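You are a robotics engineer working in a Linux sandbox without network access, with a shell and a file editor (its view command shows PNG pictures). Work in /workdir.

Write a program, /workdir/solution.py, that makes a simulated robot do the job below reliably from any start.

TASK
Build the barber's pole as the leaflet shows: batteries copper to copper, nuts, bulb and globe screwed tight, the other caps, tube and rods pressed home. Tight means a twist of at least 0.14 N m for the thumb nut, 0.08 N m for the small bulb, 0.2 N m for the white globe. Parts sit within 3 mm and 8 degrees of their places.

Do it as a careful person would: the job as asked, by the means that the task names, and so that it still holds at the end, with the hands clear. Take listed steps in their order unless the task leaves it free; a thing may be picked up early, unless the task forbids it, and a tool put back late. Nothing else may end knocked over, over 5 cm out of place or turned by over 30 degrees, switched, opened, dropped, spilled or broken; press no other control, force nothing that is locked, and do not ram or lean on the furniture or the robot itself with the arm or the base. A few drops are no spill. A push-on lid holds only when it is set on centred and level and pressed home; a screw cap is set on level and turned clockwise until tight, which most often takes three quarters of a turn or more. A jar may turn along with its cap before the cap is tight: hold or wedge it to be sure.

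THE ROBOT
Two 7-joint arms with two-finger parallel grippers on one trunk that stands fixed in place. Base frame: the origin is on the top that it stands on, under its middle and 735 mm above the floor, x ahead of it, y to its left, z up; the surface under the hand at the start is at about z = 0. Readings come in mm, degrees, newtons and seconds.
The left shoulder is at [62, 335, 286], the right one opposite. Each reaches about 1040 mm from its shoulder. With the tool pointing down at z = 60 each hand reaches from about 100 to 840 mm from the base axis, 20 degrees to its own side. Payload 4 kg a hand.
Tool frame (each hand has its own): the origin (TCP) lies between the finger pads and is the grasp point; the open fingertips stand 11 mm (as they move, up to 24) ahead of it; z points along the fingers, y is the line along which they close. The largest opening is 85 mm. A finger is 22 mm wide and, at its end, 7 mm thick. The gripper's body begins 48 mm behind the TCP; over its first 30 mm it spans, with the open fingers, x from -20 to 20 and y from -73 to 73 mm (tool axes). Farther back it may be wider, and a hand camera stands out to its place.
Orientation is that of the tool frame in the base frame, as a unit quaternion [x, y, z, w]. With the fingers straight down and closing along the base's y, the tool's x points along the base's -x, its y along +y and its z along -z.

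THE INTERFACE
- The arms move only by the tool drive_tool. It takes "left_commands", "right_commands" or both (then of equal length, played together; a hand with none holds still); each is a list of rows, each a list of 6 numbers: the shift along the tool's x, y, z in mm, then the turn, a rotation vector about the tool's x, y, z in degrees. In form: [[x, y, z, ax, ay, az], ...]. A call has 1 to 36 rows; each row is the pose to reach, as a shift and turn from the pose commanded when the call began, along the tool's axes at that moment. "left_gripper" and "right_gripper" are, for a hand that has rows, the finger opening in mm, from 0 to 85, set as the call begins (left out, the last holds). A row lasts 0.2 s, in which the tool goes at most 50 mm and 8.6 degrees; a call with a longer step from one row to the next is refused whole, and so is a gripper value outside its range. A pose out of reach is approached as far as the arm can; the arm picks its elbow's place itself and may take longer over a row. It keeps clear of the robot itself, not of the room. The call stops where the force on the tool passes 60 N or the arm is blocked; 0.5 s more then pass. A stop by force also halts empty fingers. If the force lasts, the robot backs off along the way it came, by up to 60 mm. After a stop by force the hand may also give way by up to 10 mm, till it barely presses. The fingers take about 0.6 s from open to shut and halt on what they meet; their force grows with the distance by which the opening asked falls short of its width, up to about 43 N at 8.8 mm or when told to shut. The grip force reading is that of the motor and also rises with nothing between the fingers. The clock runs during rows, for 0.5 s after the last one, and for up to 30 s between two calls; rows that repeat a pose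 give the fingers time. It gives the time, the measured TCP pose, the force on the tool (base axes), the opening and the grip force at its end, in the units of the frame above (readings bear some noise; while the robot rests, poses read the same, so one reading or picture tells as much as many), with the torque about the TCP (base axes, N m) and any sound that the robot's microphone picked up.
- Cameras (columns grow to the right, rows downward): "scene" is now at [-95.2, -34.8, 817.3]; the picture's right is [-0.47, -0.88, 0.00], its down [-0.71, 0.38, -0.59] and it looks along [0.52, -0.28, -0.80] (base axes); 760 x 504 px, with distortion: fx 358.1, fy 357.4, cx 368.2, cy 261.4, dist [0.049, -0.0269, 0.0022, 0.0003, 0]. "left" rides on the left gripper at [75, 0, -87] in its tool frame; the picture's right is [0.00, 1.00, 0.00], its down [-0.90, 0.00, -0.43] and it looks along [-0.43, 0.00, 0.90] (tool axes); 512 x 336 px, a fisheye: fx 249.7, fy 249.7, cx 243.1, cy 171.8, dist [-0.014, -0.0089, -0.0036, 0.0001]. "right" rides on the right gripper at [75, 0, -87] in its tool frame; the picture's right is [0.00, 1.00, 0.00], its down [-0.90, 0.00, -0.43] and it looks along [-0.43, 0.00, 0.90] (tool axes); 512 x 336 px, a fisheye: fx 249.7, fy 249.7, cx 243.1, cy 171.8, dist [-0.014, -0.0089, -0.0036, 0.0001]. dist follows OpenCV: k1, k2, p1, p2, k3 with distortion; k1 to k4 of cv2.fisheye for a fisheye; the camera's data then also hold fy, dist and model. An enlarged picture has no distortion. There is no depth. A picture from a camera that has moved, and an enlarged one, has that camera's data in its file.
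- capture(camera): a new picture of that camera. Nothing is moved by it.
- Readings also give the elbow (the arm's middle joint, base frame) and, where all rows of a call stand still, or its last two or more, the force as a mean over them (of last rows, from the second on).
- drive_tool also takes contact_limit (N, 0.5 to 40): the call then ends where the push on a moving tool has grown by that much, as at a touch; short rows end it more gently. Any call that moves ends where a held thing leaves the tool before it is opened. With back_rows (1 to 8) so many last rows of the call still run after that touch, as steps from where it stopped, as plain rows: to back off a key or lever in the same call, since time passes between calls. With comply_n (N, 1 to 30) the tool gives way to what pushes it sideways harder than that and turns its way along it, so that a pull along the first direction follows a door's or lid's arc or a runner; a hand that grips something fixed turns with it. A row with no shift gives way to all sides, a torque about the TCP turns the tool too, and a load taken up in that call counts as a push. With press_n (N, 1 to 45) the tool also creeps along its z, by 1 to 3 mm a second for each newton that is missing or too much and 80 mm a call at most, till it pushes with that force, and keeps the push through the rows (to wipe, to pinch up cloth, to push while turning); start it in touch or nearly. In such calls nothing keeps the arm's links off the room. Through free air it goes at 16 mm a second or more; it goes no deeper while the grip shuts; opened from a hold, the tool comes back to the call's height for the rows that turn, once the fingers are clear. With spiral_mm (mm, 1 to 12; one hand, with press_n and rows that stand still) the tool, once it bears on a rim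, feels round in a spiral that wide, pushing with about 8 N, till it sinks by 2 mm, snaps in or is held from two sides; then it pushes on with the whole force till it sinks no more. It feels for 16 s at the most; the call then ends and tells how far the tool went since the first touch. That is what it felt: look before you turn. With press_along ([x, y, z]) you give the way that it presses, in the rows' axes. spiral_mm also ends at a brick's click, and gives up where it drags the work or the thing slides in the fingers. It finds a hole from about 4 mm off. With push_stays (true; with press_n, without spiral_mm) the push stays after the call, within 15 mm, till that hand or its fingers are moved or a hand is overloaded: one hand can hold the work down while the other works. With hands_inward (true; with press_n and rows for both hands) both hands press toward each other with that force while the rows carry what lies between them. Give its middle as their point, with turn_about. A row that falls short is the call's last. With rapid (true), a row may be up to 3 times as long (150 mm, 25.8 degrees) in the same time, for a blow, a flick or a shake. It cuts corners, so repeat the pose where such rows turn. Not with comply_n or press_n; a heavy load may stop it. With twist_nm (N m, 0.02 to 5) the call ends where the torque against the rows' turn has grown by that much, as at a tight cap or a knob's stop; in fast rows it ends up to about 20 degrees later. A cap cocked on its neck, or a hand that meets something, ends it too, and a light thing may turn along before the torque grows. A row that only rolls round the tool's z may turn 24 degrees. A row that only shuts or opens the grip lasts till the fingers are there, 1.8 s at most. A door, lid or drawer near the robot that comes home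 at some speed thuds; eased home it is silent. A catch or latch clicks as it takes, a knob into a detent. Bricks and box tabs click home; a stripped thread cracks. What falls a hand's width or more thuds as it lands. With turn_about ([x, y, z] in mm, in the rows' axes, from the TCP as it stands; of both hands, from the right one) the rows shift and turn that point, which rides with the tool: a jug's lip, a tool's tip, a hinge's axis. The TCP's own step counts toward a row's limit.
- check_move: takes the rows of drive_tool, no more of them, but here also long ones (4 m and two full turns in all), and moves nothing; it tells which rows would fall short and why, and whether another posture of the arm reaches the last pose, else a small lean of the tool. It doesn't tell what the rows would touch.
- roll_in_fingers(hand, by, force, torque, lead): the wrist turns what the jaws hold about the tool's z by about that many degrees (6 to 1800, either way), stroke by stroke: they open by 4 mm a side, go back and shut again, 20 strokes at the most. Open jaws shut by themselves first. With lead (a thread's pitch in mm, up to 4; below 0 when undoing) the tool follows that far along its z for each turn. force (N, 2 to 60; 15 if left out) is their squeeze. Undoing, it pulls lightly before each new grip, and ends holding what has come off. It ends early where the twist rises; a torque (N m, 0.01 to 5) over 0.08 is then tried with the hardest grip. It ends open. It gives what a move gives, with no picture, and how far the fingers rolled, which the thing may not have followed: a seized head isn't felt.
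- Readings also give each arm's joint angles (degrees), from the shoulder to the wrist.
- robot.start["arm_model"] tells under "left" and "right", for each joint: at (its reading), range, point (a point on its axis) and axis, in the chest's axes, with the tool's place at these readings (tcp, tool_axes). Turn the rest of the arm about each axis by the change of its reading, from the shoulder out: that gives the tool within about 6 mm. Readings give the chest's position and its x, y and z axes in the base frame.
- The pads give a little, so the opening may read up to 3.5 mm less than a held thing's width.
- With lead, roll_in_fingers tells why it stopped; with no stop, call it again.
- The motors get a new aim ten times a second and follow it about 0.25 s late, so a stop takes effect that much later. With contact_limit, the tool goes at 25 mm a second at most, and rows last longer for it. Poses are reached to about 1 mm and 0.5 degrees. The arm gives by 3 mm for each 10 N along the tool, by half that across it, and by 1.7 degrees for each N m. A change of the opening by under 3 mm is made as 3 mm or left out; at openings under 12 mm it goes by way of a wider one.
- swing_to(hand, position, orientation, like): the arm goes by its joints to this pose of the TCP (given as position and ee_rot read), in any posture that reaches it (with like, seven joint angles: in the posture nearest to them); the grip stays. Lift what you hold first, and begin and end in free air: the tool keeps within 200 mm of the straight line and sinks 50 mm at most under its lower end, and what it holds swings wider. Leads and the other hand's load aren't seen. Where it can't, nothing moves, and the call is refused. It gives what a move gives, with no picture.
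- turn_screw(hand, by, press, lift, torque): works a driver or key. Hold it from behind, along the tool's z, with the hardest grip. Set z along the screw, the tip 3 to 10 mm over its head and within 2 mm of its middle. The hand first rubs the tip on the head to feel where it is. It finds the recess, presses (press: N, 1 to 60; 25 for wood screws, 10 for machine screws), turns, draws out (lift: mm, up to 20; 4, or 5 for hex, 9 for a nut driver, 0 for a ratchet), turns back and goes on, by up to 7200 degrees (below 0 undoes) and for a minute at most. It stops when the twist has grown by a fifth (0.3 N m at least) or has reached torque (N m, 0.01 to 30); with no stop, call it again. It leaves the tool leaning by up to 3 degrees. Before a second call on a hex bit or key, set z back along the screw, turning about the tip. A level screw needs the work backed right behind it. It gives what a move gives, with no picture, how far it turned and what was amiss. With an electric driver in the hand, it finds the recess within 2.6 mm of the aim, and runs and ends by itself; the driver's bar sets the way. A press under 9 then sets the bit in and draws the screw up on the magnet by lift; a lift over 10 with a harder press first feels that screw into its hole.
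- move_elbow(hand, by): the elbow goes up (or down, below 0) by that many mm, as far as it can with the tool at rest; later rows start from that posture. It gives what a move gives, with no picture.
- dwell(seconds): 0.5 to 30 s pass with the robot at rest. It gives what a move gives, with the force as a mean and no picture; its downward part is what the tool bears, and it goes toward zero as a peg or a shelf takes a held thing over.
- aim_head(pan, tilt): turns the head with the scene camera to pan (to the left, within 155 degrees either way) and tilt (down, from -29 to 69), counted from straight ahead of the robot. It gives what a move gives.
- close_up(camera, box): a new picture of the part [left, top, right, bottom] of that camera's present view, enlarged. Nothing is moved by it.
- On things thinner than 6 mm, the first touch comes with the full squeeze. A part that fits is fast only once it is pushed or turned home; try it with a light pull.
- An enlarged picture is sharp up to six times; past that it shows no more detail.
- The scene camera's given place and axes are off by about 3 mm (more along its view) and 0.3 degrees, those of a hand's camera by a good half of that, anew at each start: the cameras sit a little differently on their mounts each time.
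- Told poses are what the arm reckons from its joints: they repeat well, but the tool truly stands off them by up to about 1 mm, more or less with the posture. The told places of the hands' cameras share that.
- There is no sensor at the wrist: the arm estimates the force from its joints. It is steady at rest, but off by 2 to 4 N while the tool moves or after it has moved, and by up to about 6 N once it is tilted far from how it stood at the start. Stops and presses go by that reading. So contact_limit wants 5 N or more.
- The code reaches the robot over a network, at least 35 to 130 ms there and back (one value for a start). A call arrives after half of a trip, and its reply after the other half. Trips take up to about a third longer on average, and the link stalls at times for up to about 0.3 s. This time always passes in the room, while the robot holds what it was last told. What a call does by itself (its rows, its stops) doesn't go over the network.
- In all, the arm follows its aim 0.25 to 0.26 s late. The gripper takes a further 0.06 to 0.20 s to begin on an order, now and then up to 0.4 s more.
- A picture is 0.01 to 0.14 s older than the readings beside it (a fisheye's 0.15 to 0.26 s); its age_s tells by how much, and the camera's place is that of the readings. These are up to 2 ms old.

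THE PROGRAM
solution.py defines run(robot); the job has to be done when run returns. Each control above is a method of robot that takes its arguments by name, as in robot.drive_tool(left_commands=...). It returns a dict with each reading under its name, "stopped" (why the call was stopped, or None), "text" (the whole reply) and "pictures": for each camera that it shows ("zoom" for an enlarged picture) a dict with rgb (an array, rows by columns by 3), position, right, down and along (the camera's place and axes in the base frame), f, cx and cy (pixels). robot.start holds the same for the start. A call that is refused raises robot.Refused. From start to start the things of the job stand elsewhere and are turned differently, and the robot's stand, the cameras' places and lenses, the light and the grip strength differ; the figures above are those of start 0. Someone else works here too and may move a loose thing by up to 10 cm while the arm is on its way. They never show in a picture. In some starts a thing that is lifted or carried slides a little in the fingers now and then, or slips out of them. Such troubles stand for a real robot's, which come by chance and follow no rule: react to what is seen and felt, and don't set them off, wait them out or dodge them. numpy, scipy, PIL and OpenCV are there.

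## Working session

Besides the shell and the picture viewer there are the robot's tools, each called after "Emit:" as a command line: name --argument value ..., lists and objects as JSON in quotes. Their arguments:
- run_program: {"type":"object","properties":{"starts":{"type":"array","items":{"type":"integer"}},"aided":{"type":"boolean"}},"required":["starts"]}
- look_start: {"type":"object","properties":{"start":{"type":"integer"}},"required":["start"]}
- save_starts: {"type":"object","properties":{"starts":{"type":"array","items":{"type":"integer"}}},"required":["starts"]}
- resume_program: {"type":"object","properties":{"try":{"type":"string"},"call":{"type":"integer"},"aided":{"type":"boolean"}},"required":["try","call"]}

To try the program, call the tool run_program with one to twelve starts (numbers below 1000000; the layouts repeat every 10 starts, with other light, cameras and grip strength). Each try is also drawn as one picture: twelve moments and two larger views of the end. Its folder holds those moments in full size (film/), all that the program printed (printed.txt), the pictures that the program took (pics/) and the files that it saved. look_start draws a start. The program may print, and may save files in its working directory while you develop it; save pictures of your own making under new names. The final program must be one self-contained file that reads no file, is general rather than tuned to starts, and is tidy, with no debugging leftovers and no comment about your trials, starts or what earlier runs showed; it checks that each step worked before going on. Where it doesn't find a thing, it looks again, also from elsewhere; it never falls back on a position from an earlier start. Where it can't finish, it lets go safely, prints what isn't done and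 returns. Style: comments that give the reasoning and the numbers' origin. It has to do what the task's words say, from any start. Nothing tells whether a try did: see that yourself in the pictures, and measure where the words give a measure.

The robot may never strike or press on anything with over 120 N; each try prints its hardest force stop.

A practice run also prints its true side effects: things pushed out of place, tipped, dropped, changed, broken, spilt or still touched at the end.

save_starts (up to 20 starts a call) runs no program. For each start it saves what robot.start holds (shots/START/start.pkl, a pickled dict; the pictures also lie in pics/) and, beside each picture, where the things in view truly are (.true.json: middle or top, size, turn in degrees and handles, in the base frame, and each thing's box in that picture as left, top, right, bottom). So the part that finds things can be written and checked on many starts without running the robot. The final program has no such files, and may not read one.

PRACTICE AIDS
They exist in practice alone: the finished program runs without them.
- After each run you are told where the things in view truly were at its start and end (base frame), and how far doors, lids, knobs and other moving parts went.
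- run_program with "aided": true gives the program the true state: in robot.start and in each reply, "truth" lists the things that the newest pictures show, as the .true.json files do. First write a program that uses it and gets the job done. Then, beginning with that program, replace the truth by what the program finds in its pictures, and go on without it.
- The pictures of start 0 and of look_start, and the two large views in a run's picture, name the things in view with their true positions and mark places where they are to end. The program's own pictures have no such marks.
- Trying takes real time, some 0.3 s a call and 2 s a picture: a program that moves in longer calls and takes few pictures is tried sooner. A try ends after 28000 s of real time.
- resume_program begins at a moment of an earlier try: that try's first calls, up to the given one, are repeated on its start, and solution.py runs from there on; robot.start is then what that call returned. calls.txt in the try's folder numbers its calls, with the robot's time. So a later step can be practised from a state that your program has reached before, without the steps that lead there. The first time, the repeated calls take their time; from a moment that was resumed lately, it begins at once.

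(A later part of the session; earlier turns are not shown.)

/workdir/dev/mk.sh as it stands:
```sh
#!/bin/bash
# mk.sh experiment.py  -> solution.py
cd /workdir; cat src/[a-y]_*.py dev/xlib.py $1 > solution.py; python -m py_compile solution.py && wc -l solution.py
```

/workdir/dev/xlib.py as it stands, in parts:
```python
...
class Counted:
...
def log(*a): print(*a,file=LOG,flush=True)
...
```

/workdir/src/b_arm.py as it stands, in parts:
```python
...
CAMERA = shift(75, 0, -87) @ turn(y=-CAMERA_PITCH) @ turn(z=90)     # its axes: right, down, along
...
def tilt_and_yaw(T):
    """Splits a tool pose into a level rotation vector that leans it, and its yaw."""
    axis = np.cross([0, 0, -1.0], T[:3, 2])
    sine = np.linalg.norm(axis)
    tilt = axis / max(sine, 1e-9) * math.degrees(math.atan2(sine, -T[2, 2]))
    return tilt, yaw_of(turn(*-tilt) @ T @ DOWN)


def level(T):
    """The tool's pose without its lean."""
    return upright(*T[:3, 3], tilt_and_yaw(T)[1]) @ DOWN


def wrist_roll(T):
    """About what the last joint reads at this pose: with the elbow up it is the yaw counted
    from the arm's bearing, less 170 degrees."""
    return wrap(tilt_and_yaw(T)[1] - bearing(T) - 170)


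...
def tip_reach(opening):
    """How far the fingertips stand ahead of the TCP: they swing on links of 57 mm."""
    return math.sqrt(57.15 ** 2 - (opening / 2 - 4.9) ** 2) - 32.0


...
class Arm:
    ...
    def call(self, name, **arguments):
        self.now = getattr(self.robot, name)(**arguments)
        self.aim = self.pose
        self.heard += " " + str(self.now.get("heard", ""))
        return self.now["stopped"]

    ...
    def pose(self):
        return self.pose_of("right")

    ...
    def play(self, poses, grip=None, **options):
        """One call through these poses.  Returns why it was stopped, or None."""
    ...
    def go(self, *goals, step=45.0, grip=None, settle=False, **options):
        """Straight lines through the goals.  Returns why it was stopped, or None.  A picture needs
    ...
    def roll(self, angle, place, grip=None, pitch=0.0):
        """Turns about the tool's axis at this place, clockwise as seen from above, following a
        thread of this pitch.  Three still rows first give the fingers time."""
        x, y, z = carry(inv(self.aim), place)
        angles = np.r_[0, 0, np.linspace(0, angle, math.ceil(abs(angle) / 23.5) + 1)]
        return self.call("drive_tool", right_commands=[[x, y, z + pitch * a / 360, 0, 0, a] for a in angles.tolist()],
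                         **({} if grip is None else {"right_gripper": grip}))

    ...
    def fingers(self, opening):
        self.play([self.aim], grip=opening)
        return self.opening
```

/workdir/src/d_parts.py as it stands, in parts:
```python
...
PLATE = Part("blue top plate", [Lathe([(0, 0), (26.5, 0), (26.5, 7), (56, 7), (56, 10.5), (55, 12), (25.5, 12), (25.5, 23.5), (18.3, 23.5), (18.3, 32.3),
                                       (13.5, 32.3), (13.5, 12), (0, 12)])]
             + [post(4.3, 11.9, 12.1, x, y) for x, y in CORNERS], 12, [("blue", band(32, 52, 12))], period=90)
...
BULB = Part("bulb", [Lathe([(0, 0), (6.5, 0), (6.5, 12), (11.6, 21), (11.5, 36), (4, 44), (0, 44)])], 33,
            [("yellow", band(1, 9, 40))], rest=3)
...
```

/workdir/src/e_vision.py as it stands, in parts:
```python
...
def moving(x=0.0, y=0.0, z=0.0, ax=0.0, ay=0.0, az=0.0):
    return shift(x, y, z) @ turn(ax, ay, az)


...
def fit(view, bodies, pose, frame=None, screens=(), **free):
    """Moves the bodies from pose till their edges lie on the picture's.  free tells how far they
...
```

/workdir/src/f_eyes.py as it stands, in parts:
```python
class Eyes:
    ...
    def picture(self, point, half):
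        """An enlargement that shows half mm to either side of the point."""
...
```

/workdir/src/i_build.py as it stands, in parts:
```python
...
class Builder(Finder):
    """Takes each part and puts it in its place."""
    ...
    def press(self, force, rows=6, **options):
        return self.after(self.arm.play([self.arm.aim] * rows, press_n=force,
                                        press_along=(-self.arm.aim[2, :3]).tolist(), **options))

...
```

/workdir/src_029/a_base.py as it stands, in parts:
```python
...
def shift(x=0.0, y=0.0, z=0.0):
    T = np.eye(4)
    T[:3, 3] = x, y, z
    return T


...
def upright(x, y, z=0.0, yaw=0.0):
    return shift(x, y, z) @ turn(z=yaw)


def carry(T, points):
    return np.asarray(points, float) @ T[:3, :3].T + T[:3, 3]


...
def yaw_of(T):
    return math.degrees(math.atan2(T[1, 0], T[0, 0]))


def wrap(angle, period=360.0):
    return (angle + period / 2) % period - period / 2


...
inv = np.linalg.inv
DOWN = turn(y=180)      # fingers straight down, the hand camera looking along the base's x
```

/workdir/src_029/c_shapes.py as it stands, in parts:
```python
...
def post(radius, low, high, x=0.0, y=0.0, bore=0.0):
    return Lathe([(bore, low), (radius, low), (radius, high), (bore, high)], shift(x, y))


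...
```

```bash
cd /workdir; cat >> dev/xlib.py <<'EOF'

class Top:
    """experiment helpers for the top of the pole"""
    def __init__(s,robot):
        s.b=Builder(Counted(robot)); s.arm=s.b.arm; s.place=s.arm.pose[:3,3].copy()
    def T(s,name):
        return next((t for t in s.arm.now.get('truth',[]) if name in t['name']),None)
    def st(s,tag):
        arm=s.arm; n=arm.now; ts=n.get('truth',[])
        log(tag,'#%d'%arm.robot.n,'Tz %.2f'%n['right_ft_torque'][2],'F %.0f %.0f %.0f'%tuple(arm.force),'p %.1f %.1f %.1f'%tuple(arm.pose[:3,3]-s.place),'w',arm.opening,'g',n['right_gripper_force'],
            'rods',*['%d'%t['tilt'] for t in ts if 'rod' in t['name']],
            ' '.join('%s(y%d t%d z%d)'%(t['name'].split()[-1][:2],t['yaw'],t['tilt'],t['foot_top_z'][0]) for t in ts if any(k in t['name'] for k in ('tube','crown','holder','bulb','globe')) and t['centre'][2]>100),n.get('heard',''),n['stopped'] or '',n.get('fingers rolled',''))
    def turnby(s,a,grip=None,dz=0,per=12,**kw):
        arm=s.arm; x,y,z=carry(inv(arm.aim),s.place+[0,0,dz]); k=math.ceil(abs(a)/per)
        rows=[[x,y,z,0,0,0]]*(2 if grip is not None else 0)+[[x,y,z,0,0,a*min(i+1,k)/k] for i in range(k+1)]
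        arm.call('drive_tool',right_commands=rows,**({'right_gripper':grip} if grip is not None else {}),**kw)
    def repress(s,top,opening,forces=(12,18,25,32)):
        """top: z of the spot"""
        arm=s.arm; arm.fingers(opening); back=arm.aim
        tool=upright(*s.place[:2],top,tilt_and_yaw(arm.aim)[1])@DOWN@shift(0,0,-tip_reach(0))
        arm.go(shift(z=20)@tool); arm.fingers(0); arm.go(shift(z=-4)@tool,step=3,contact_limit=6); s.st('  touch')
        for f in forces:
            s.b.press(f,rows=5); s.st('  press%d'%f)
        arm.go(shift(z=20)@tool,step=10); arm.fingers(opening); arm.go(back); arm.heard=''
EOF
cat > x/e19.py <<'EOF'
def run(robot):
    s=Top(robot); arm=s.arm; dz=0; tight=False; total=0
    for stroke in range(7):
        arm.roll(wrist_roll(arm.pose)-120,s.place+[0,0,dz],grip=32)
        if not stroke: s.b.eyes.picture(s.place+[0,0,-15],25)
        for k in range(3):
            y0=s.T('bulb')['yaw']; dz=max(dz-2.0*80/360,-6.5)
            s.turnby(80,None if k else 20.3,dz,per=20); total+=80; s.st('%d'%total)
            if abs(wrap(s.T('bulb')['yaw']-y0))<40: tight=True; break
        if 'pop' in arm.heard: s.repress(s.T('bulb')['foot_top_z'][1],32)
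        if tight: break
    for grip in (20.5,19.5,18.5,17.5,16,14):
        s.turnby(0.01,32,dz); arm.roll(wrist_roll(arm.pose)-20,s.place+[0,0,dz])
        for k in range(3):
            s.turnby(10,None if k else grip,dz,per=4); s.st('g%.1f +%d'%(grip,10*k+10))
            if 'pop' in arm.heard: break
        if 'pop' in arm.heard: s.repress(s.T('bulb')['foot_top_z'][1],32)
EOF
dev/mk.sh x/e19.py
```

```text
1524 solution.py
```

Emit:
resume_program --try "034_start61" --call 438 --aided true

```text
start 61: the program ran to its end; ended at 1076 s after 82 calls; force stops 0; side effects: pole bulb is still touched; picture: runs/037_start61/film.png
truly, at the start (base frame, mm): iron pole foot middle [436.0, -248.0, 30.0], turned 140.0 degrees; gear motor middle [606.0, -224.0, 24.0], turned 136.0 degrees; round battery middle [649.0, -601.0, 19.0], turned 132.0 degrees; round battery middle [688.0, -566.0, 19.0], turned 132.0 degrees; red pole cover middle [571.0, -430.0, 23.0], turned 119.0 degrees; striped drum middle [293.0, -307.0, 70.0], turned 120.0 degrees; open sign middle [217.0, 137.0, 25.0], turned 126.0 degrees; thumb nut middle [677.0, -270.0, 7.0], turned 168.0 degrees; thumb nut middle [693.0, -326.0, 7.0], turned 125.0 degrees; ribbed switch cap middle [324.0, 94.0, 8.0], turned 123.0 degrees; drive disc middle [763.0, -457.0, 15.0], turned 157.0 degrees; clear tube middle [156.0, -254.0, 80.0], turned 162.0 degrees; guard rod middle [202.0, -74.0, 92.0], turned 134.0 degrees; guard rod middle [174.0, -45.0, 92.0], turned 134.0 degrees; guard rod middle [146.0, -16.0, 92.0], turned 134.0 degrees; guard rod middle [118.0, 12.0, 92.0], turned 134.0 degrees
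truly, at the end (base frame, mm): iron pole foot middle [436.0, -248.0, 30.0], turned 140.0 degrees; red pole cover middle [436.0, -248.0, 37.0], turned 140.0 degrees; striped drum middle [435.0, -248.0, 125.0], turned 120.0 degrees; open sign middle [217.0, 137.0, 25.0], turned 126.0 degrees; thumb nut middle [484.0, -289.0, 53.0], turned 172.0 degrees; thumb nut middle [387.0, -207.0, 53.0], turned 125.0 degrees; ribbed switch cap middle [396.0, -297.0, 54.0], turned 75.0 degrees; clear tube middle [436.0, -248.0, 128.0], turned 98.0 degrees; guard rod middle [445.0, -206.0, 133.0], turned 88.0 degrees; guard rod middle [427.0, -291.0, 133.0], turned 88.0 degrees; guard rod middle [479.0, -257.0, 133.0], turned 58.0 degrees; guard rod middle [394.0, -239.0, 133.0], turned 178.0 degrees; blue crown middle [436.0, -249.0, 217.0], turned 106.0 degrees; lamp holder middle [436.0, -249.0, 233.0], turned -116.0 degrees; small bulb middle [436.0, -248.0, 259.0], turned -116.0 degrees; white globe middle [257.0, 4.0, 35.0], turned 126.0 degrees
```

```bash
cd /workdir; cut -c1-190 runs/037_start61/log.txt | sed 's/ None//'
```

```text
80 #4 Tz 0.05 F -1 1 -1 p -0.5 0.5 -0.2 w 22.8 g 4.7 rods 0 0 0 0 tu(y133 t0 z46) cr(y140 t0 z199) ho(y122 t1 z212) bu(y31 t1 z240)   
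160 #5 Tz 0.09 F -0 0 -0 p 0.4 -0.7 -0.3 w 22.8 g 5.4 rods 6 6 6 6 tu(y153 t1 z47) cr(y161 t1 z200) ho(y141 t3 z213) bu(y-42 t3 z240) pop, pop, pop, pop, pop  
240 #6 Tz 0.06 F -1 -0 0 p -0.3 -0.2 -1.1 w 22.8 g 4.6 rods 0 0 0 0 tu(y133 t0 z47) cr(y140 t0 z200) ho(y121 t2 z212) bu(y-125 t2 z239) snap  
  touch #10 Tz -0.13 F -1 0 1 p 0.3 0.2 24.5 w 0.0 g 25.5 rods 0 0 0 0 tu(y133 t0 z47) cr(y140 t0 z200) ho(y121 t1 z212) bu(y-125 t1 z239)  stopped in row 10 (right hand): the force on the t
  press12 #11 Tz -0.08 F -1 0 12 p 0.5 -0.5 23.7 w 0.0 g 22.0 rods 0 0 0 0 tu(y133 t0 z47) cr(y140 t0 z200) ho(y121 t1 z212) bu(y-125 t1 z239)   
  press18 #12 Tz -0.12 F -2 -1 18 p 1.0 -0.7 23.3 w 0.0 g 22.3 rods 0 0 0 0 tu(y133 t0 z47) cr(y140 t0 z199) ho(y121 t1 z212) bu(y-125 t1 z238)   
  press25 #13 Tz -0.12 F -2 1 25 p 0.8 -1.0 22.2 w 0.0 g 21.9 rods 0 0 0 0 tu(y133 t0 z46) cr(y140 t0 z199) ho(y121 t0 z211) bu(y-125 t0 z237) pop, snap, snap, snap  
  press32 #14 Tz -0.03 F -3 2 31 p 1.2 -1.2 22.1 w 0.0 g 22.8 rods 0 0 0 0 tu(y133 t0 z46) cr(y140 t0 z199) ho(y121 t1 z211) bu(y-125 t1 z237)   
320 #19 Tz -0.01 F -2 0 2 p 0.7 -0.5 -1.0 w 22.8 g 7.2 rods 6 6 6 6 tu(y112 t0 z47) cr(y120 t0 z200) ho(y101 t1 z212) bu(y156 t1 z239) pop, pop, pop  
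400 #20 Tz 0.10 F 1 -2 2 p -0.8 0.2 -1.9 w 22.8 g 6.6 rods 6 7 6 6 tu(y111 t0 z47) cr(y118 t0 z200) ho(y100 t1 z212) bu(y76 t1 z238)   
480 #21 Tz 0.08 F -2 -0 2 p 0.3 -0.1 -2.8 w 22.8 g 6.2 rods 6 7 6 6 tu(y111 t0 z47) cr(y119 t0 z200) ho(y100 t0 z212) bu(y-3 t0 z237)   
  touch #25 Tz 0.02 F -3 -1 0 p -0.2 0.2 22.5 w 0.0 g 25.2 rods 6 7 6 6 tu(y112 t0 z47) cr(y119 t0 z200) ho(y100 t0 z212) bu(y-3 t0 z237)  stopped in row 9 (right hand): the force on the too
  press12 #26 Tz 0.03 F -4 -0 12 p 0.8 0.2 22.0 w 0.0 g 22.1 rods 6 7 6 6 tu(y112 t0 z47) cr(y119 t0 z200) ho(y100 t0 z212) bu(y-3 t0 z237)   
  press18 #27 Tz 0.03 F -4 -2 17 p 0.8 -0.4 20.9 w 0.0 g 21.8 rods 6 7 6 7 tu(y112 t0 z46) cr(y119 t0 z199) ho(y100 t0 z211) bu(y-3 t0 z236) snap  
  press25 #28 Tz 0.03 F -5 -2 24 p 1.2 -0.5 20.8 w 0.0 g 22.1 rods 6 7 6 7 tu(y112 t0 z46) cr(y119 t0 z199) ho(y100 t0 z211) bu(y-3 t0 z236)   
  press32 #29 Tz 0.00 F -6 -0 32 p 1.3 -0.6 20.4 w 0.0 g 21.2 rods 6 7 6 6 tu(y112 t0 z46) cr(y119 t0 z199) ho(y100 t1 z210) bu(y-3 t1 z236) pop  
560 #34 Tz 0.12 F -1 -1 1 p 0.3 0.0 -2.3 w 22.8 g 7.4 rods 6 7 6 6 tu(y111 t0 z47) cr(y118 t0 z200) ho(y99 t0 z212) bu(y-82 t0 z237)   
640 #35 Tz -0.02 F -3 1 5 p -0.4 -0.2 -3.5 w 22.8 g 7.1 rods 6 7 6 6 tu(y111 t0 z47) cr(y118 t0 z200) ho(y99 t0 z212) bu(y-162 t0 z236)   
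720 #36 Tz -0.04 F -1 -1 4 p 0.4 0.0 -4.2 w 22.8 g 6.8 rods 6 7 6 6 tu(y110 t0 z47) cr(y118 t0 z200) ho(y99 t0 z212) bu(y118 t0 z235)   
800 #38 Tz 0.07 F -2 0 2 p 1.0 0.9 -5.3 w 22.8 g 6.0 rods 6 7 7 7 tu(y110 t0 z47) cr(y117 t0 z200) ho(y98 t0 z212) bu(y39 t0 z235)   
880 #39 Tz 0.00 F -0 -1 1 p -0.3 -0.2 -5.4 w 22.8 g 6.0 rods 6 7 7 6 tu(y109 t0 z48) cr(y117 t0 z200) ho(y98 t1 z213) bu(y-41 t1 z235)   
960 #40 Tz 0.10 F -1 -1 1 p -0.6 -0.4 -4.9 w 22.8 g 5.8 rods 6 7 7 7 tu(y108 t0 z49) cr(y116 t0 z202) ho(y97 t0 z214) bu(y-121 t0 z235)   
1040 #42 Tz 0.07 F -2 1 -1 p -0.8 -0.2 -5.7 w 22.8 g 7.3 rods 7 7 7 7 tu(y109 t0 z47) cr(y116 t0 z200) ho(y97 t0 z212) bu(y159 t1 z233)   
1120 #43 Tz 0.11 F -2 1 1 p 0.7 -0.3 -6.1 w 22.8 g 6.5 rods 7 7 7 7 tu(y107 t0 z47) cr(y114 t0 z200) ho(y82 t0 z213) bu(y83 t0 z233)   
1200 #44 Tz 0.08 F -0 -1 2 p -0.4 -0.2 -7.0 w 22.8 g 6.7 rods 7 8 8 7 tu(y105 t0 z47) cr(y113 t0 z200) ho(y22 t1 z212) bu(y22 t1 z233)   
1280 #46 Tz 0.16 F 0 -0 2 p 0.5 0.8 -5.4 w 22.8 g 6.6 rods 8 8 8 8 tu(y103 t0 z47) cr(y110 t0 z200) ho(y-37 t0 z214) bu(y-37 t0 z234)   
1360 #47 Tz 0.21 F 0 0 2 p -0.1 0.1 -7.2 w 22.8 g 5.7 rods 8 9 9 8 tu(y102 t0 z47) cr(y110 t0 z200) ho(y-93 t1 z213) bu(y-94 t1 z233)   
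1440 #48 Tz 0.25 F -3 0 -0 p -0.1 0.0 -6.9 w 22.8 g 6.2 rods 9 9 9 8 tu(y102 t0 z47) cr(y109 t0 z200) ho(y-138 t1 z213) bu(y-139 t1 z233)   
1520 #50 Tz 0.03 F -1 -1 1 p 0.6 -0.1 -6.2 w 22.8 g 5.8 rods 9 9 9 8 tu(y102 t0 z47) cr(y109 t0 z200) ho(y162 t0 z213) bu(y162 t0 z234)   
1600 #51 Tz 0.12 F -2 1 -0 p -0.8 0.3 -6.4 w 22.8 g 6.1 rods 9 9 9 9 tu(y101 t0 z47) cr(y109 t0 z200) ho(y102 t1 z213) bu(y102 t1 z233)   
1680 #52 Tz 0.18 F -0 1 0 p 0.6 -0.2 -6.8 w 22.8 g 6.3 rods 9 9 9 9 tu(y101 t0 z47) cr(y109 t0 z200) ho(y49 t0 z213) bu(y49 t0 z233)   
g20.5 +10 #55 Tz 0.28 F -2 -1 1 p 0.1 0.0 -6.6 w 22.8 g 7.1 rods 9 9 9 9 tu(y102 t0 z47) cr(y109 t0 z200) ho(y43 t0 z213) bu(y43 t0 z233)   
g20.5 +20 #56 Tz 0.08 F -2 0 0 p -0.1 0.0 -6.6 w 22.8 g 6.7 rods 9 9 9 9 tu(y101 t0 z47) cr(y109 t0 z200) ho(y33 t0 z213) bu(y33 t0 z233)   
g20.5 +30 #57 Tz -0.02 F -0 0 1 p -0.1 0.4 -6.6 w 22.8 g 7.1 rods 9 9 9 9 tu(y101 t0 z47) cr(y108 t0 z200) ho(y24 t0 z213) bu(y24 t0 z233)   
g19.5 +10 #60 Tz 0.15 F 0 -1 -1 p 0.2 -0.1 -6.6 w 22.8 g 8.7 rods 9 9 9 9 tu(y101 t0 z47) cr(y109 t0 z200) ho(y15 t0 z213) bu(y15 t0 z233)   
g19.5 +20 #61 Tz 0.26 F -1 -1 -2 p -0.1 0.2 -6.3 w 22.8 g 9.5 rods 9 9 9 9 tu(y101 t0 z47) cr(y108 t0 z200) ho(y6 t1 z213) bu(y6 t1 z234)   
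g19.5 +30 #62 Tz 0.08 F -1 -1 -1 p 0.1 0.1 -6.1 w 22.8 g 9.7 rods 9 9 9 9 tu(y100 t0 z47) cr(y108 t0 z200) ho(y-3 t0 z214) bu(y-4 t0 z234)   
g18.5 +10 #65 Tz 0.03 F -2 -0 1 p 0.1 0.0 -7.0 w 22.8 g 12.6 rods 9 9 9 9 tu(y101 t0 z47) cr(y108 t0 z200) ho(y-11 t0 z214) bu(y-11 t0 z234)   
g18.5 +20 #66 Tz 0.15 F -0 -0 -2 p 0.0 0.2 -6.1 w 22.8 g 12.5 rods 9 9 9 9 tu(y100 t0 z47) cr(y108 t0 z200) ho(y-21 t0 z214) bu(y-21 t0 z235)   
g18.5 +30 #67 Tz 0.21 F 0 -1 -1 p 0.5 0.0 -5.9 w 22.8 g 11.9 rods 9 9 10 9 tu(y100 t0 z47) cr(y107 t0 z200) ho(y-31 t0 z215) bu(y-32 t0 z235)   
g17.5 +10 #70 Tz 0.16 F -2 -1 -1 p -0.1 0.1 -6.6 w 22.8 g 15.6 rods 9 9 9 9 tu(y100 t0 z48) cr(y107 t0 z201) ho(y-39 t0 z215) bu(y-39 t0 z235)   
g17.5 +20 #71 Tz 0.25 F -2 -1 -2 p -0.2 0.1 -5.7 w 22.8 g 15.0 rods 9 9 10 9 tu(y99 t0 z48) cr(y107 t0 z201) ho(y-49 t0 z216) bu(y-49 t0 z236)   
g17.5 +30 #72 Tz 0.18 F -1 0 2 p -0.1 -0.2 -6.3 w 22.8 g 15.5 rods 9 10 10 9 tu(y99 t0 z47) cr(y107 t0 z200) ho(y-59 t0 z215) bu(y-59 t0 z236)   
g16.0 +10 #75 Tz 0.17 F -2 1 1 p 0.0 0.3 -6.5 w 22.4 g 19.0 rods 9 10 10 9 tu(y99 t0 z47) cr(y107 t0 z200) ho(y-68 t0 z216) bu(y-68 t0 z236)   
g16.0 +20 #76 Tz 0.06 F -1 0 3 p -0.1 -0.1 -6.6 w 22.4 g 18.9 rods 10 10 10 9 tu(y99 t0 z47) cr(y106 t0 z200) ho(y-78 t0 z216) bu(y-78 t0 z236)   
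g16.0 +30 #77 Tz 0.13 F -0 3 0 p -0.2 0.0 -6.6 w 22.4 g 18.4 rods 10 10 10 9 tu(y99 t0 z47) cr(y106 t0 z200) ho(y-88 t0 z216) bu(y-88 t0 z236)   
g14.0 +10 #80 Tz 0.18 F -0 0 0 p 0.1 -0.2 -6.6 w 22.8 g 31.0 rods 10 10 10 9 tu(y99 t0 z47) cr(y106 t0 z200) ho(y-96 t0 z216) bu(y-96 t0 z236)   
g14.0 +20 #81 Tz 0.21 F -2 0 2 p 0.1 0.0 -6.5 w 22.8 g 31.0 rods 10 10 10 9 tu(y98 t0 z47) cr(y106 t0 z200) ho(y-106 t1 z216) bu(y-106 t1 z236)   
g14.0 +30 #82 Tz 0.15 F -2 0 0 p 0.1 0.2 -5.7 w 22.8 g 30.6 rods 10 10 10 9 tu(y98 t0 z48) cr(y106 t0 z201) ho(y-116 t0 z217) bu(y-116 t1 z237)   
```

```bash
cd /workdir; cat > x/e20.py <<'EOF'
def run(robot):
    s=Top(robot); arm=s.arm; b=s.b
    b.eyes.mount=CAMERA@moving(1.74,0.1,1.41,0.06,0.06,0.09)
    P=upright(435.6,-248.2,199,140); start=arm.pose
    def look(tag):
        v=b.eyes.picture(carry(P,[0,0,25]),62)
        p,sc=fit(v,PLATE.bodies,P,x=4,y=4,az=4,screens=[post(13.5,12,46),post(12.5,46,90)])
        s.st(tag); log('      plate %.2f'%sc,carry(inv(start),p[:3,3]).round(2),'%.2f'%yaw_of(p),'tool',carry(inv(start),arm.pose[:3,3]).round(2))
    look('free')
    arm.play([start]*4,grip=20.3); look('shut')
    for k in range(1,16):
        arm.play([start@shift(y=0.35*k)]*3); look('y%.2f'%(0.35*k))
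        if arm.heard.count('pop')>=4: break
    arm.play([start]*4); look('back')
    arm.play([start]*4,grip=32); look('open')
EOF
dev/mk.sh x/e20.py
```

```text
1522 solution.py
```

Emit:
resume_program --try "034_start61" --call 438 --aided true

```text
start 61: the program ran to its end; ended at 923 s after 24 calls; force stops 0; side effects: none; picture: runs/038_start61/film.png
truly, at the start (base frame, mm): iron pole foot middle [436.0, -248.0, 30.0], turned 140.0 degrees; gear motor middle [606.0, -224.0, 24.0], turned 136.0 degrees; round battery middle [649.0, -601.0, 19.0], turned 132.0 degrees; round battery middle [688.0, -566.0, 19.0], turned 132.0 degrees; red pole cover middle [571.0, -430.0, 23.0], turned 119.0 degrees; striped drum middle [293.0, -307.0, 70.0], turned 120.0 degrees; open sign middle [217.0, 137.0, 25.0], turned 126.0 degrees; thumb nut middle [677.0, -270.0, 7.0], turned 168.0 degrees; thumb nut middle [693.0, -326.0, 7.0], turned 125.0 degrees; ribbed switch cap middle [324.0, 94.0, 8.0], turned 123.0 degrees; drive disc middle [763.0, -457.0, 15.0], turned 157.0 degrees; clear tube middle [156.0, -254.0, 80.0], turned 162.0 degrees; guard rod middle [202.0, -74.0, 92.0], turned 134.0 degrees; guard rod middle [174.0, -45.0, 92.0], turned 134.0 degrees; guard rod middle [146.0, -16.0, 92.0], turned 134.0 degrees; guard rod middle [118.0, 12.0, 92.0], turned 134.0 degrees
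truly, at the end (base frame, mm): iron pole foot middle [435.0, -248.0, 30.0], turned 140.0 degrees; red pole cover middle [436.0, -248.0, 37.0], turned 141.0 degrees; striped drum middle [435.0, -247.0, 125.0], turned 120.0 degrees; open sign middle [217.0, 137.0, 25.0], turned 126.0 degrees; thumb nut middle [386.0, -207.0, 53.0], turned 125.0 degrees; ribbed switch cap middle [396.0, -297.0, 54.0], turned 75.0 degrees; clear tube middle [436.0, -247.0, 126.0], turned 133.0 degrees; guard rod middle [432.0, -202.0, 132.0], turned 95.0 degrees; guard rod middle [441.0, -294.0, 132.0], turned 84.0 degrees; guard rod middle [482.0, -243.0, 132.0], turned 64.0 degrees; guard rod middle [391.0, -252.0, 132.0], turned 143.0 degrees; blue crown middle [436.0, -247.0, 215.0], turned 140.0 degrees; lamp holder middle [436.0, -247.0, 228.0], turned 122.0 degrees; small bulb middle [437.0, -248.0, 262.0], turned 110.0 degrees; white globe middle [257.0, 4.0, 35.0], turned 126.0 degrees; brass finial middle [340.0, 58.0, 14.0], turned 144.0 degrees
```

```bash
cd /workdir; cut -c1-190 runs/038_start61/log.txt | sed 's/ None//; s/ w 22.8//'
```

```text
free #2 Tz 0.00 F -1 -1 -2 p 0.0 0.0 0.0 w 32.5 g 0.0 rods 0 0 0 0 tu(y133 t0 z46) cr(y140 t0 z199) ho(y122 t1 z212) bu(y109 t1 z240)   
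      plate 0.70 [1.14e+00 5.00e-02 8.30e+01] 140.53 tool [ 0.  0. -0.]
shut #4 Tz 0.03 F -0 -1 -2 p 0.1 0.3 -0.1 g 4.8 rods 0 0 0 0 tu(y133 t0 z46) cr(y140 t0 z199) ho(y122 t0 z212) bu(y109 t0 z240)   
      plate 0.70 [1.0e+00 2.0e-02 8.3e+01] 140.61 tool [ 0.31 -0.05  0.1 ]
y0.35 #6 Tz 0.03 F -0 -1 -2 p 0.1 0.3 -0.1 g 5.2 rods 0 0 0 0 tu(y133 t0 z46) cr(y140 t0 z199) ho(y122 t0 z212) bu(y109 t0 z240)   
      plate 0.70 [1.04e+00 4.00e-02 8.30e+01] 140.59 tool [ 0.31 -0.05  0.1 ]
y0.70 #8 Tz 0.04 F -3 -1 -1 p 0.4 0.2 -0.1 g 4.8 rods 0 0 0 0 tu(y133 t0 z46) cr(y140 t0 z199) ho(y122 t0 z212) bu(y109 t0 z240)   
      plate 0.70 [1.08e+00 5.00e-02 8.30e+01] 140.58 tool [0.36 0.27 0.1 ]
y1.05 #10 Tz 0.06 F -2 0 -0 p 1.1 -0.3 0.0 g 5.2 rods 0 0 0 0 tu(y133 t0 z46) cr(y140 t0 z199) ho(y123 t1 z211) bu(y110 t1 z240)   
      plate 0.72 [ 1.24  0.29 83.  ] 140.51 tool [ 0.23  1.12 -0.  ]
y1.40 #12 Tz 0.09 F -1 -0 -1 p 1.8 -0.5 0.1 g 4.9 rods 0 0 0 0 tu(y133 t0 z46) cr(y140 t0 z199) ho(y122 t1 z211) bu(y109 t1 z240) pop  
      plate 0.70 [ 1.35  1.16 82.99] 140.35 tool [ 0.37  1.83 -0.1 ]
y1.75 #14 Tz 0.14 F -0 1 -1 p 1.2 -1.3 0.2 g 4.5 rods 0 0 0 0 tu(y133 t0 z46) cr(y140 t0 z199) ho(y122 t1 z212) bu(y109 t1 z240)   
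      plate 0.72 [ 0.57  0.98 83.  ] 140.18 tool [-0.61  1.66 -0.2 ]
y2.10 #16 Tz 0.14 F -0 1 -1 p 1.3 -1.3 0.2 g 5.1 rods 0 0 0 0 tu(y133 t0 z46) cr(y140 t0 z199) ho(y122 t1 z212) bu(y109 t1 z240)   
      plate 0.71 [ 0.64  1.07 83.  ] 140.22 tool [-0.57  1.75 -0.2 ]
y2.45 #18 Tz 0.08 F -2 1 -0 p 2.3 -0.3 0.2 g 4.8 rods 0 0 0 0 tu(y133 t0 z46) cr(y141 t0 z199) ho(y123 t1 z211) bu(y109 t1 z240) pop  
      plate 0.69 [ 1.49  1.31 82.99] 140.96 tool [ 0.78  2.18 -0.2 ]
y2.80 #20 Tz 0.03 F -2 1 1 p 3.0 -1.3 0.2 g 5.1 rods 0 0 0 0 tu(y133 t1 z46) cr(y141 t1 z199) ho(y123 t2 z211) bu(y109 t2 z240) pop, pop, pop  
      plate 0.68 [ 1.16  1.74 82.99] 140.30 tool [ 0.21  3.26 -0.2 ]
back #22 Tz -0.01 F -1 0 -1 p 0.2 -0.4 -0.2 g 4.6 rods 0 0 0 0 tu(y132 t0 z46) cr(y140 t0 z199) ho(y122 t1 z211) bu(y109 t1 z240) snap  
      plate 0.72 [ 1.13 -0.5  83.  ] 139.86 tool [-0.26  0.36  0.2 ]
open #24 Tz 0.00 F -0 0 -1 p 0.4 -0.4 -0.3 w 32.0 g 0.1 rods 0 0 0 0 tu(y133 t0 z46) cr(y140 t0 z199) ho(y122 t1 z211) bu(y110 t1 z240)   
      plate 0.72 [ 1.82 -0.38 82.99] 140.05 tool [-0.17  0.54  0.3 ]
```

```bash
cd /workdir; cat >> dev/xlib.py <<'EOF'
def pure(s,a,grip=None,per=23.5,still=1,**kw):
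    k=math.ceil(abs(a)/per)
    rows=[[0,0,0,0,0,0]]*(3 if grip is not None else 0)+[[0,0,0,0,0,a*min(i+1,k)/k] for i in range(k+still)]
    s.arm.call('drive_tool',right_commands=rows,**({'right_gripper':grip} if grip is not None else {}),**kw)
def side(s,P,bodies,h,half,screens=()):
    arm=s.arm; v=s.b.eyes.picture(carry(P,[0,0,h]),half); tool=arm.pose
    p,sc=fit(v,bodies,P,frame=level(tool),y=2.5,z=2,x=1.5,screens=screens)
    return carry(inv(tool),carry(p,[0,0,h])),sc,tool
EOF
cat > x/e21.py <<'EOF'
def run(robot):
    np.set_printoptions(suppress=True)
    s=Top(robot); arm=s.arm; b=s.b
    b.eyes.mount=CAMERA@moving(1.74,0.1,1.41,0.06,0.06,0.09)
    P=upright(435.6,-248.2,199,140); B=upright(435.6,-248.2,240)
    J=lambda: np.array(arm.now['right_joint angles'])
    A=[];Y=[]
    for roll in (135,45,-45,-135,45,135):
        pure(s,wrist_roll(arm.pose)-roll,still=3)
        o,sc,tool=side(s,P,PLATE.bodies,25,62,[post(13.5,12,46),post(12.5,46,90)]); o2,sc2,_=side(s,B,BULB.bodies,30,25)
        log(roll,'p',(tool[:3,3]-s.place).round(1),J(),'plate %.2f'%sc,o.round(2),'bulb %.2f'%sc2,o2.round(2))
        A.append([*tool[:2,1],1]); Y.append([o[1]+tool[:2,1]@tool[:2,3],o2[1]+tool[:2,1]@tool[:2,3]])
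    sol=np.linalg.lstsq(np.array(A),np.array(Y),rcond=None)[0]; log('axis plate,bulb',sol.T.round(2),'res',(np.array(A)@sol-Y).T.round(2))
    goal=np.r_[sol[:2,0],s.place[2]-3]
    for k in range(12):
        e=goal-arm.pose[:3,3]; log(' e',e.round(2))
        if np.hypot(*e[:2])<0.25 and abs(e[2])<1: break
        arm.call('drive_tool',right_commands=[[*(arm.pose[:3,:3].T@e*(0.7 if k else 1)),0,0,0]]*2)
    s.place=goal; total=0; tight=False
    for stroke in range(7):
        pure(s,wrist_roll(arm.pose)-125,grip=32); s.st('back')
        for k in range(2):
            y0=s.T('bulb')['yaw']
            pure(s,125,None if k else 20.3); total+=125; s.st('%d'%total)
            if abs(wrap(s.T('bulb')['yaw']-y0))<60: tight=True; break
        if 'pop' in arm.heard: return
        if tight: break
    for grip in (20.5,19.5,18.5,17.5,16,14):
        pure(s,wrist_roll(arm.pose)-20,grip=32)
        for k in range(2):
            pure(s,15,None if k else grip,per=5); s.st('g%.1f +%d'%(grip,15*k+15))
            if 'pop' in arm.heard: return
EOF
dev/mk.sh x/e21.py
```

```text
1547 solution.py
```

Emit:
resume_program --try "034_start61" --call 438 --aided true

```text
start 61: the program ran to its end; ended at 1056 s after 70 calls; force stops 0; side effects: pole bulb is still touched; picture: runs/039_start61/film.png
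truly, at the start (base frame, mm): iron pole foot middle [436.0, -248.0, 30.0], turned 140.0 degrees; gear motor middle [606.0, -224.0, 24.0], turned 136.0 degrees; round battery middle [649.0, -601.0, 19.0], turned 132.0 degrees; round battery middle [688.0, -566.0, 19.0], turned 132.0 degrees; red pole cover middle [571.0, -430.0, 23.0], turned 119.0 degrees; striped drum middle [293.0, -307.0, 70.0], turned 120.0 degrees; open sign middle [217.0, 137.0, 25.0], turned 126.0 degrees; thumb nut middle [677.0, -270.0, 7.0], turned 168.0 degrees; thumb nut middle [693.0, -326.0, 7.0], turned 125.0 degrees; ribbed switch cap middle [324.0, 94.0, 8.0], turned 123.0 degrees; drive disc middle [763.0, -457.0, 15.0], turned 157.0 degrees; clear tube middle [156.0, -254.0, 80.0], turned 162.0 degrees; guard rod middle [202.0, -74.0, 92.0], turned 134.0 degrees; guard rod middle [174.0, -45.0, 92.0], turned 134.0 degrees; guard rod middle [146.0, -16.0, 92.0], turned 134.0 degrees; guard rod middle [118.0, 12.0, 92.0], turned 134.0 degrees
truly, at the end (base frame, mm): iron pole foot middle [435.0, -248.0, 30.0], turned 140.0 degrees; red pole cover middle [436.0, -248.0, 37.0], turned 141.0 degrees; striped drum middle [435.0, -247.0, 125.0], turned 120.0 degrees; open sign middle [217.0, 137.0, 25.0], turned 126.0 degrees; thumb nut middle [484.0, -289.0, 53.0], turned 172.0 degrees; thumb nut middle [386.0, -207.0, 53.0], turned 125.0 degrees; ribbed switch cap middle [396.0, -297.0, 54.0], turned 75.0 degrees; clear tube middle [436.0, -248.0, 126.0], turned 131.0 degrees; guard rod middle [432.0, -202.0, 132.0], turned 95.0 degrees; guard rod middle [441.0, -294.0, 132.0], turned 84.0 degrees; guard rod middle [482.0, -243.0, 132.0], turned 64.0 degrees; guard rod middle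 [390.0, -252.0, 132.0], turned 143.0 degrees; blue crown middle [436.0, -248.0, 216.0], turned 139.0 degrees; lamp holder middle [436.0, -248.0, 227.0], turned -150.0 degrees; small bulb middle [436.0, -248.0, 253.0], turned -149.0 degrees; white globe middle [257.0, 4.0, 35.0], turned 126.0 degrees
```

```bash
cd /workdir; cut -c1-190 runs/039_start61/log.txt | sed 's/ None//; s/ w 22.8//'
```

```text
135 p [0.3 0.8 0. ] [-149.8  -13.7 -152.9   96.8   -6.7   71.2  136.6] plate 0.70 [-0.45 -0.14 58.22] bulb 0.73 [-0.39  0.13 13.86]
45 p [-0.2  0.6  0. ] [-116.3  -40.6  -84.6   95.9  -40.3   89.    82.6] plate 0.71 [ 0.35  0.3  58.15] bulb 0.73 [ 0.25 -0.19 13.56]
-45 p [ 0.1  0.5 -0.4] [-122.   -58.8  -64.6   96.1  -54.4  108.2    9.2] plate 0.70 [-0.04 -0.12 57.79] bulb 0.77 [-1.19 -0.51 13.38]
-135 p [-0.2  0.4 -0.4] [-126.3  -66.3  -56.2   96.1  -58.9  117.8  -74.4] plate 0.67 [-0.83 -0.43 57.87] bulb 0.78 [-1.63  0.22 13.54]
45 p [0.2 0.1 0.5] [-131.7  -18.1 -127.7   96.   -14.8   73.5   54.7] plate 0.73 [ 0.62  0.2  58.5 ] bulb 0.72 [ 0.53 -0.44 13.5 ]
135 p [0.4 0.6 0.1] [-145.3  -14.3 -147.    96.7   -8.4   71.4  138.2] plate 0.70 [-0.5  -0.14 58.06] bulb 0.74 [-0.53  0.13 14.03]
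axis plate,bulb [[ 436.2  -248.07    0.01]
 [ 435.97 -247.44    0.  ]] res [[-0.05  0.27 -0.02  0.02 -0.26  0.03]
 [-0.01  0.17  0.05 -0.05 -0.22  0.06]]
 e [ 0.   -0.17 -3.1 ]
 e [0.2  0.63 0.1 ]
 e [ 0.2  -0.37  0.  ]
 e [ 0.2  -0.37  0.  ]
 e [ 0.2  -0.37  0.  ]
 e [-0.7   0.93  0.2 ]
 e [ 0.2  -0.57  0.3 ]
 e [ 0.2  -0.57  0.3 ]
 e [ 0.4   0.53 -0.8 ]
 e [-0.7   0.93  0.3 ]
 e [ 0.2  -0.27  0.2 ]
 e [ 0.2  -0.27  0.3 ]
back #32 Tz 0.01 F -1 -1 -1 p 0.3 0.2 0.2 w 32.5 g 0.2 rods 0 0 0 0 tu(y133 t0 z46) cr(y140 t0 z199) ho(y122 t1 z212) bu(y109 t1 z240)   
125 #33 Tz -0.03 F -1 1 1 p 0.4 0.5 0.3 g 4.7 rods 0 0 0 0 tu(y133 t0 z46) cr(y141 t0 z199) ho(y122 t1 z212) bu(y-14 t1 z239)   
250 #34 Tz 0.15 F -2 0 -1 p 0.3 0.3 -0.2 g 4.8 rods 0 0 0 0 tu(y133 t0 z46) cr(y141 t0 z199) ho(y122 t0 z212) bu(y-138 t0 z239)   
back #35 Tz 0.13 F -1 -0 1 p 0.4 0.3 0.1 w 32.0 g 0.1 rods 0 0 0 0 tu(y133 t0 z46) cr(y140 t0 z199) ho(y122 t0 z212) bu(y-138 t0 z239)   
375 #36 Tz -0.02 F -4 1 1 p 0.1 0.3 0.0 g 6.0 rods 0 0 0 0 tu(y133 t0 z46) cr(y140 t0 z199) ho(y122 t0 z213) bu(y99 t0 z238)   
500 #37 Tz 0.00 F -2 1 -1 p 0.1 0.1 -0.1 g 6.2 rods 0 0 0 0 tu(y133 t0 z46) cr(y140 t0 z199) ho(y121 t0 z213) bu(y-24 t0 z238)   
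back #38 Tz -0.06 F -2 1 -3 p 0.2 -0.0 0.4 w 32.0 g 0.1 rods 0 0 0 0 tu(y133 t0 z46) cr(y140 t0 z199) ho(y121 t0 z213) bu(y-24 t0 z238)   
625 #39 Tz -0.08 F -3 -0 0 p 0.4 0.5 0.0 g 6.3 rods 0 0 0 0 tu(y133 t0 z46) cr(y140 t0 z199) ho(y121 t1 z213) bu(y-149 t1 z237)   
750 #40 Tz -0.03 F -2 -1 -1 p 0.6 0.8 -0.1 g 6.6 rods 0 0 0 0 tu(y133 t0 z46) cr(y140 t0 z199) ho(y121 t1 z213) bu(y86 t1 z236)   
back #41 Tz 0.10 F -2 -0 -0 p 1.0 0.4 0.2 w 32.0 g 0.1 rods 0 0 0 0 tu(y133 t0 z46) cr(y140 t0 z199) ho(y121 t1 z213) bu(y86 t1 z236)   
875 #42 Tz 0.14 F -4 0 -2 p 0.4 0.6 -0.3 g 6.7 rods 0 0 0 0 tu(y133 t0 z46) cr(y140 t0 z199) ho(y121 t1 z214) bu(y-39 t1 z235)   
1000 #43 Tz 0.06 F -1 -1 -4 p 0.1 0.7 -0.8 g 6.1 rods 0 0 0 0 tu(y133 t0 z46) cr(y140 t0 z199) ho(y120 t0 z214) bu(y-164 t0 z235)   
back #44 Tz -0.13 F -0 1 -0 p 0.3 0.1 0.5 w 32.0 g 0.0 rods 0 0 0 0 tu(y133 t0 z46) cr(y140 t0 z199) ho(y120 t0 z214) bu(y-164 t0 z235)   
1125 #45 Tz -0.08 F -2 -0 2 p 0.3 0.6 0.7 g 6.0 rods 0 0 0 0 tu(y133 t0 z46) cr(y140 t0 z199) ho(y88 t1 z214) bu(y89 t1 z235)   
1250 #46 Tz 0.09 F -2 1 -1 p 0.1 0.8 0.5 g 6.1 rods 0 0 0 0 tu(y133 t0 z46) cr(y140 t0 z199) ho(y-2 t0 z213) bu(y-1 t0 z234)   
back #47 Tz 0.04 F -1 -0 -2 p 0.4 0.1 0.2 w 32.0 g 0.1 rods 0 0 0 0 tu(y133 t0 z46) cr(y140 t0 z199) ho(y-2 t0 z214) bu(y-1 t0 z234)   
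1375 #48 Tz 0.08 F -1 -2 2 p 0.5 0.4 1.0 w 22.4 g 5.4 rods 0 0 0 0 tu(y133 t0 z46) cr(y140 t0 z199) ho(y-93 t0 z213) bu(y-93 t0 z234)   
1500 #49 Tz 0.10 F -2 -2 1 p 0.1 0.4 0.7 w 22.4 g 6.2 rods 0 0 0 0 tu(y132 t0 z46) cr(y140 t0 z199) ho(y176 t0 z212) bu(y177 t0 z233)   
back #50 Tz 0.19 F -2 1 -1 p 0.5 0.2 0.0 w 32.0 g 0.0 rods 0 0 0 0 tu(y132 t0 z46) cr(y140 t0 z199) ho(y176 t0 z212) bu(y177 t0 z233)   
1625 #51 Tz 0.00 F -4 -2 0 p 0.3 0.6 1.0 w 22.4 g 6.2 rods 0 0 0 0 tu(y132 t0 z46) cr(y140 t0 z199) ho(y83 t0 z212) bu(y84 t0 z232)   
1750 #52 Tz 0.23 F -3 -1 4 p 0.1 0.6 1.0 w 22.4 g 6.1 rods 0 0 0 0 tu(y132 t0 z46) cr(y140 t0 z199) ho(y-9 t0 z211) bu(y-8 t0 z232)   
g20.5 +15 #54 Tz 0.02 F -1 0 2 p 0.1 0.1 0.3 w 22.4 g 3.7 rods 0 0 0 0 tu(y132 t0 z46) cr(y140 t0 z199) ho(y-9 t1 z211) bu(y-9 t1 z232)   
g20.5 +30 #55 Tz 0.19 F -2 0 1 p 0.1 0.4 0.7 w 22.4 g 3.6 rods 0 0 0 0 tu(y132 t0 z46) cr(y140 t0 z199) ho(y-10 t0 z211) bu(y-9 t0 z232)   
g19.5 +15 #57 Tz 0.04 F -2 -1 1 p 0.2 0.4 0.6 w 22.4 g 8.4 rods 0 0 0 0 tu(y132 t0 z46) cr(y140 t0 z199) ho(y-16 t0 z211) bu(y-16 t0 z232)   
g19.5 +30 #58 Tz 0.06 F -3 -0 2 p 0.1 0.3 0.6 w 22.4 g 7.7 rods 0 0 0 0 tu(y132 t0 z46) cr(y139 t0 z199) ho(y-31 t0 z211) bu(y-30 t0 z232)   
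g18.5 +15 #60 Tz 0.13 F -0 -2 0 p 0.6 0.4 0.1 w 22.4 g 12.0 rods 0 0 0 0 tu(y132 t0 z46) cr(y139 t0 z199) ho(y-46 t0 z211) bu(y-45 t0 z232)   
g18.5 +30 #61 Tz 0.13 F -1 -2 -1 p 0.5 0.4 0.1 w 22.4 g 12.2 rods 0 0 0 0 tu(y132 t0 z46) cr(y139 t0 z199) ho(y-61 t0 z211) bu(y-60 t0 z232)   
g17.5 +15 #63 Tz 0.14 F -1 -1 -0 p -0.1 0.4 0.0 w 22.4 g 15.2 rods 0 0 0 0 tu(y132 t0 z46) cr(y139 t0 z199) ho(y-76 t0 z211) bu(y-75 t0 z232)   
g17.5 +30 #64 Tz -0.05 F -2 -1 0 p -0.1 0.3 0.0 w 22.4 g 15.1 rods 0 0 0 0 tu(y132 t0 z46) cr(y139 t0 z199) ho(y-90 t0 z211) bu(y-90 t0 z232)   
g16.0 +15 #66 Tz 0.17 F -2 0 -1 p 0.3 0.2 0.2 w 22.4 g 18.7 rods 0 0 0 0 tu(y132 t0 z46) cr(y139 t0 z199) ho(y-105 t0 z211) bu(y-105 t0 z232)   
g16.0 +30 #67 Tz 0.15 F -3 -2 2 p 0.3 0.1 0.2 w 22.4 g 19.0 rods 0 0 0 0 tu(y132 t0 z46) cr(y139 t0 z199) ho(y-120 t0 z211) bu(y-120 t0 z232)   
g14.0 +15 #69 Tz 0.12 F -2 -1 -0 p -0.2 0.1 0.1 w 22.4 g 31.1 rods 0 0 0 0 tu(y131 t0 z46) cr(y139 t0 z199) ho(y-135 t0 z211) bu(y-135 t0 z232)   
g14.0 +30 #70 Tz 0.13 F -3 -2 1 p -0.4 0.1 0.0 w 22.4 g 31.1 rods 0 0 0 0 tu(y131 t0 z46) cr(y139 t0 z199) ho(y-150 t0 z211) bu(y-149 t0 z232)   
```

```bash
cd /workdir; sed -n '436,440p;484,492p' runs/039_start61/calls.txt; cat > x/e22.py <<'EOF'
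def run(robot):
    np.set_printoptions(suppress=True)
    s=Top(robot); arm=s.arm; b=s.b
    b.eyes.picture(s.place+[0,0,-15],25)
    def series(tag,grip,n=16,**kw):
        pure(s,wrist_roll(arm.pose)-100,grip=32); T=[]; R=[]
        pure(s,1,grip=grip)
        for k in range(n):
            pure(s,10,per=5,still=0,**kw); T.append(arm.now['right_ft_torque'][2]); R.append(wrap(s.T('bulb')['yaw']-s.T('holder')['yaw']))
            if 'pop' in arm.heard: break
        s.st(tag); log('    mean %.3f sd %.3f'%(np.mean(T),np.std(T)),'rel %.1f'%np.mean(R),np.round(T,2)); arm.heard=''
    series('open',32); series('g18.5',18.5); series('open',32); series('g17',17)
    series('g17 p8',17,n=8,press_n=8); series('g14 p15',14,n=8,press_n=15)
    log(arm.now['text'])
EOF
dev/mk.sh x/e22.py
```

```text
436 902.9 s drive_tool
437 903.9 s drive_tool
438 906.0 s drive_tool
439 906.1 s capture
440 908.6 s drive_tool
484 994.9 s drive_tool
485 1000.2 s drive_tool
486 1003.7 s drive_tool
487 1006.4 s drive_tool
488 1012.1 s drive_tool
489 1015.6 s drive_tool
490 1018.4 s drive_tool
491 1022.0 s drive_tool
492 1024.2 s drive_tool
1529 solution.py
```

Emit:
resume_program --try "039_start61" --call 490 --aided true

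```text
start 61: the program ran to its end; ended at 1126 s after 83 calls; force stops 0; side effects: pole bulb is still touched; picture: runs/040_start61/film.png
truly, at the start (base frame, mm): iron pole foot middle [436.0, -248.0, 30.0], turned 140.0 degrees; gear motor middle [606.0, -224.0, 24.0], turned 136.0 degrees; round battery middle [649.0, -601.0, 19.0], turned 132.0 degrees; round battery middle [688.0, -566.0, 19.0], turned 132.0 degrees; red pole cover middle [571.0, -430.0, 23.0], turned 119.0 degrees; striped drum middle [293.0, -307.0, 70.0], turned 120.0 degrees; open sign middle [217.0, 137.0, 25.0], turned 126.0 degrees; thumb nut middle [677.0, -270.0, 7.0], turned 168.0 degrees; thumb nut middle [693.0, -326.0, 7.0], turned 125.0 degrees; ribbed switch cap middle [324.0, 94.0, 8.0], turned 123.0 degrees; drive disc middle [763.0, -457.0, 15.0], turned 157.0 degrees; clear tube middle [156.0, -254.0, 80.0], turned 162.0 degrees; guard rod middle [202.0, -74.0, 92.0], turned 134.0 degrees; guard rod middle [174.0, -45.0, 92.0], turned 134.0 degrees; guard rod middle [146.0, -16.0, 92.0], turned 134.0 degrees; guard rod middle [118.0, 12.0, 92.0], turned 134.0 degrees
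truly, at the end (base frame, mm): iron pole foot middle [435.0, -248.0, 30.0], turned 140.0 degrees; red pole cover middle [436.0, -248.0, 37.0], turned 140.0 degrees; striped drum middle [435.0, -247.0, 125.0], turned 120.0 degrees; open sign middle [217.0, 137.0, 25.0], turned 126.0 degrees; thumb nut middle [387.0, -207.0, 53.0], turned 125.0 degrees; ribbed switch cap middle [395.0, -297.0, 54.0], turned 75.0 degrees; clear tube middle [437.0, -247.0, 126.0], turned 130.0 degrees; guard rod middle [432.0, -202.0, 132.0], turned 95.0 degrees; guard rod middle [440.0, -293.0, 132.0], turned 84.0 degrees; guard rod middle [482.0, -244.0, 132.0], turned 64.0 degrees; guard rod middle [391.0, -252.0, 132.0], turned 143.0 degrees; blue crown middle [437.0, -247.0, 215.0], turned 138.0 degrees; lamp holder middle [437.0, -248.0, 227.0], turned -1.0 degrees; small bulb middle [437.0, -248.0, 253.0], turned -15.0 degrees; white globe middle [257.0, 4.0, 35.0], turned 126.0 degrees; brass finial middle [340.0, 58.0, 14.0], turned 144.0 degrees
```

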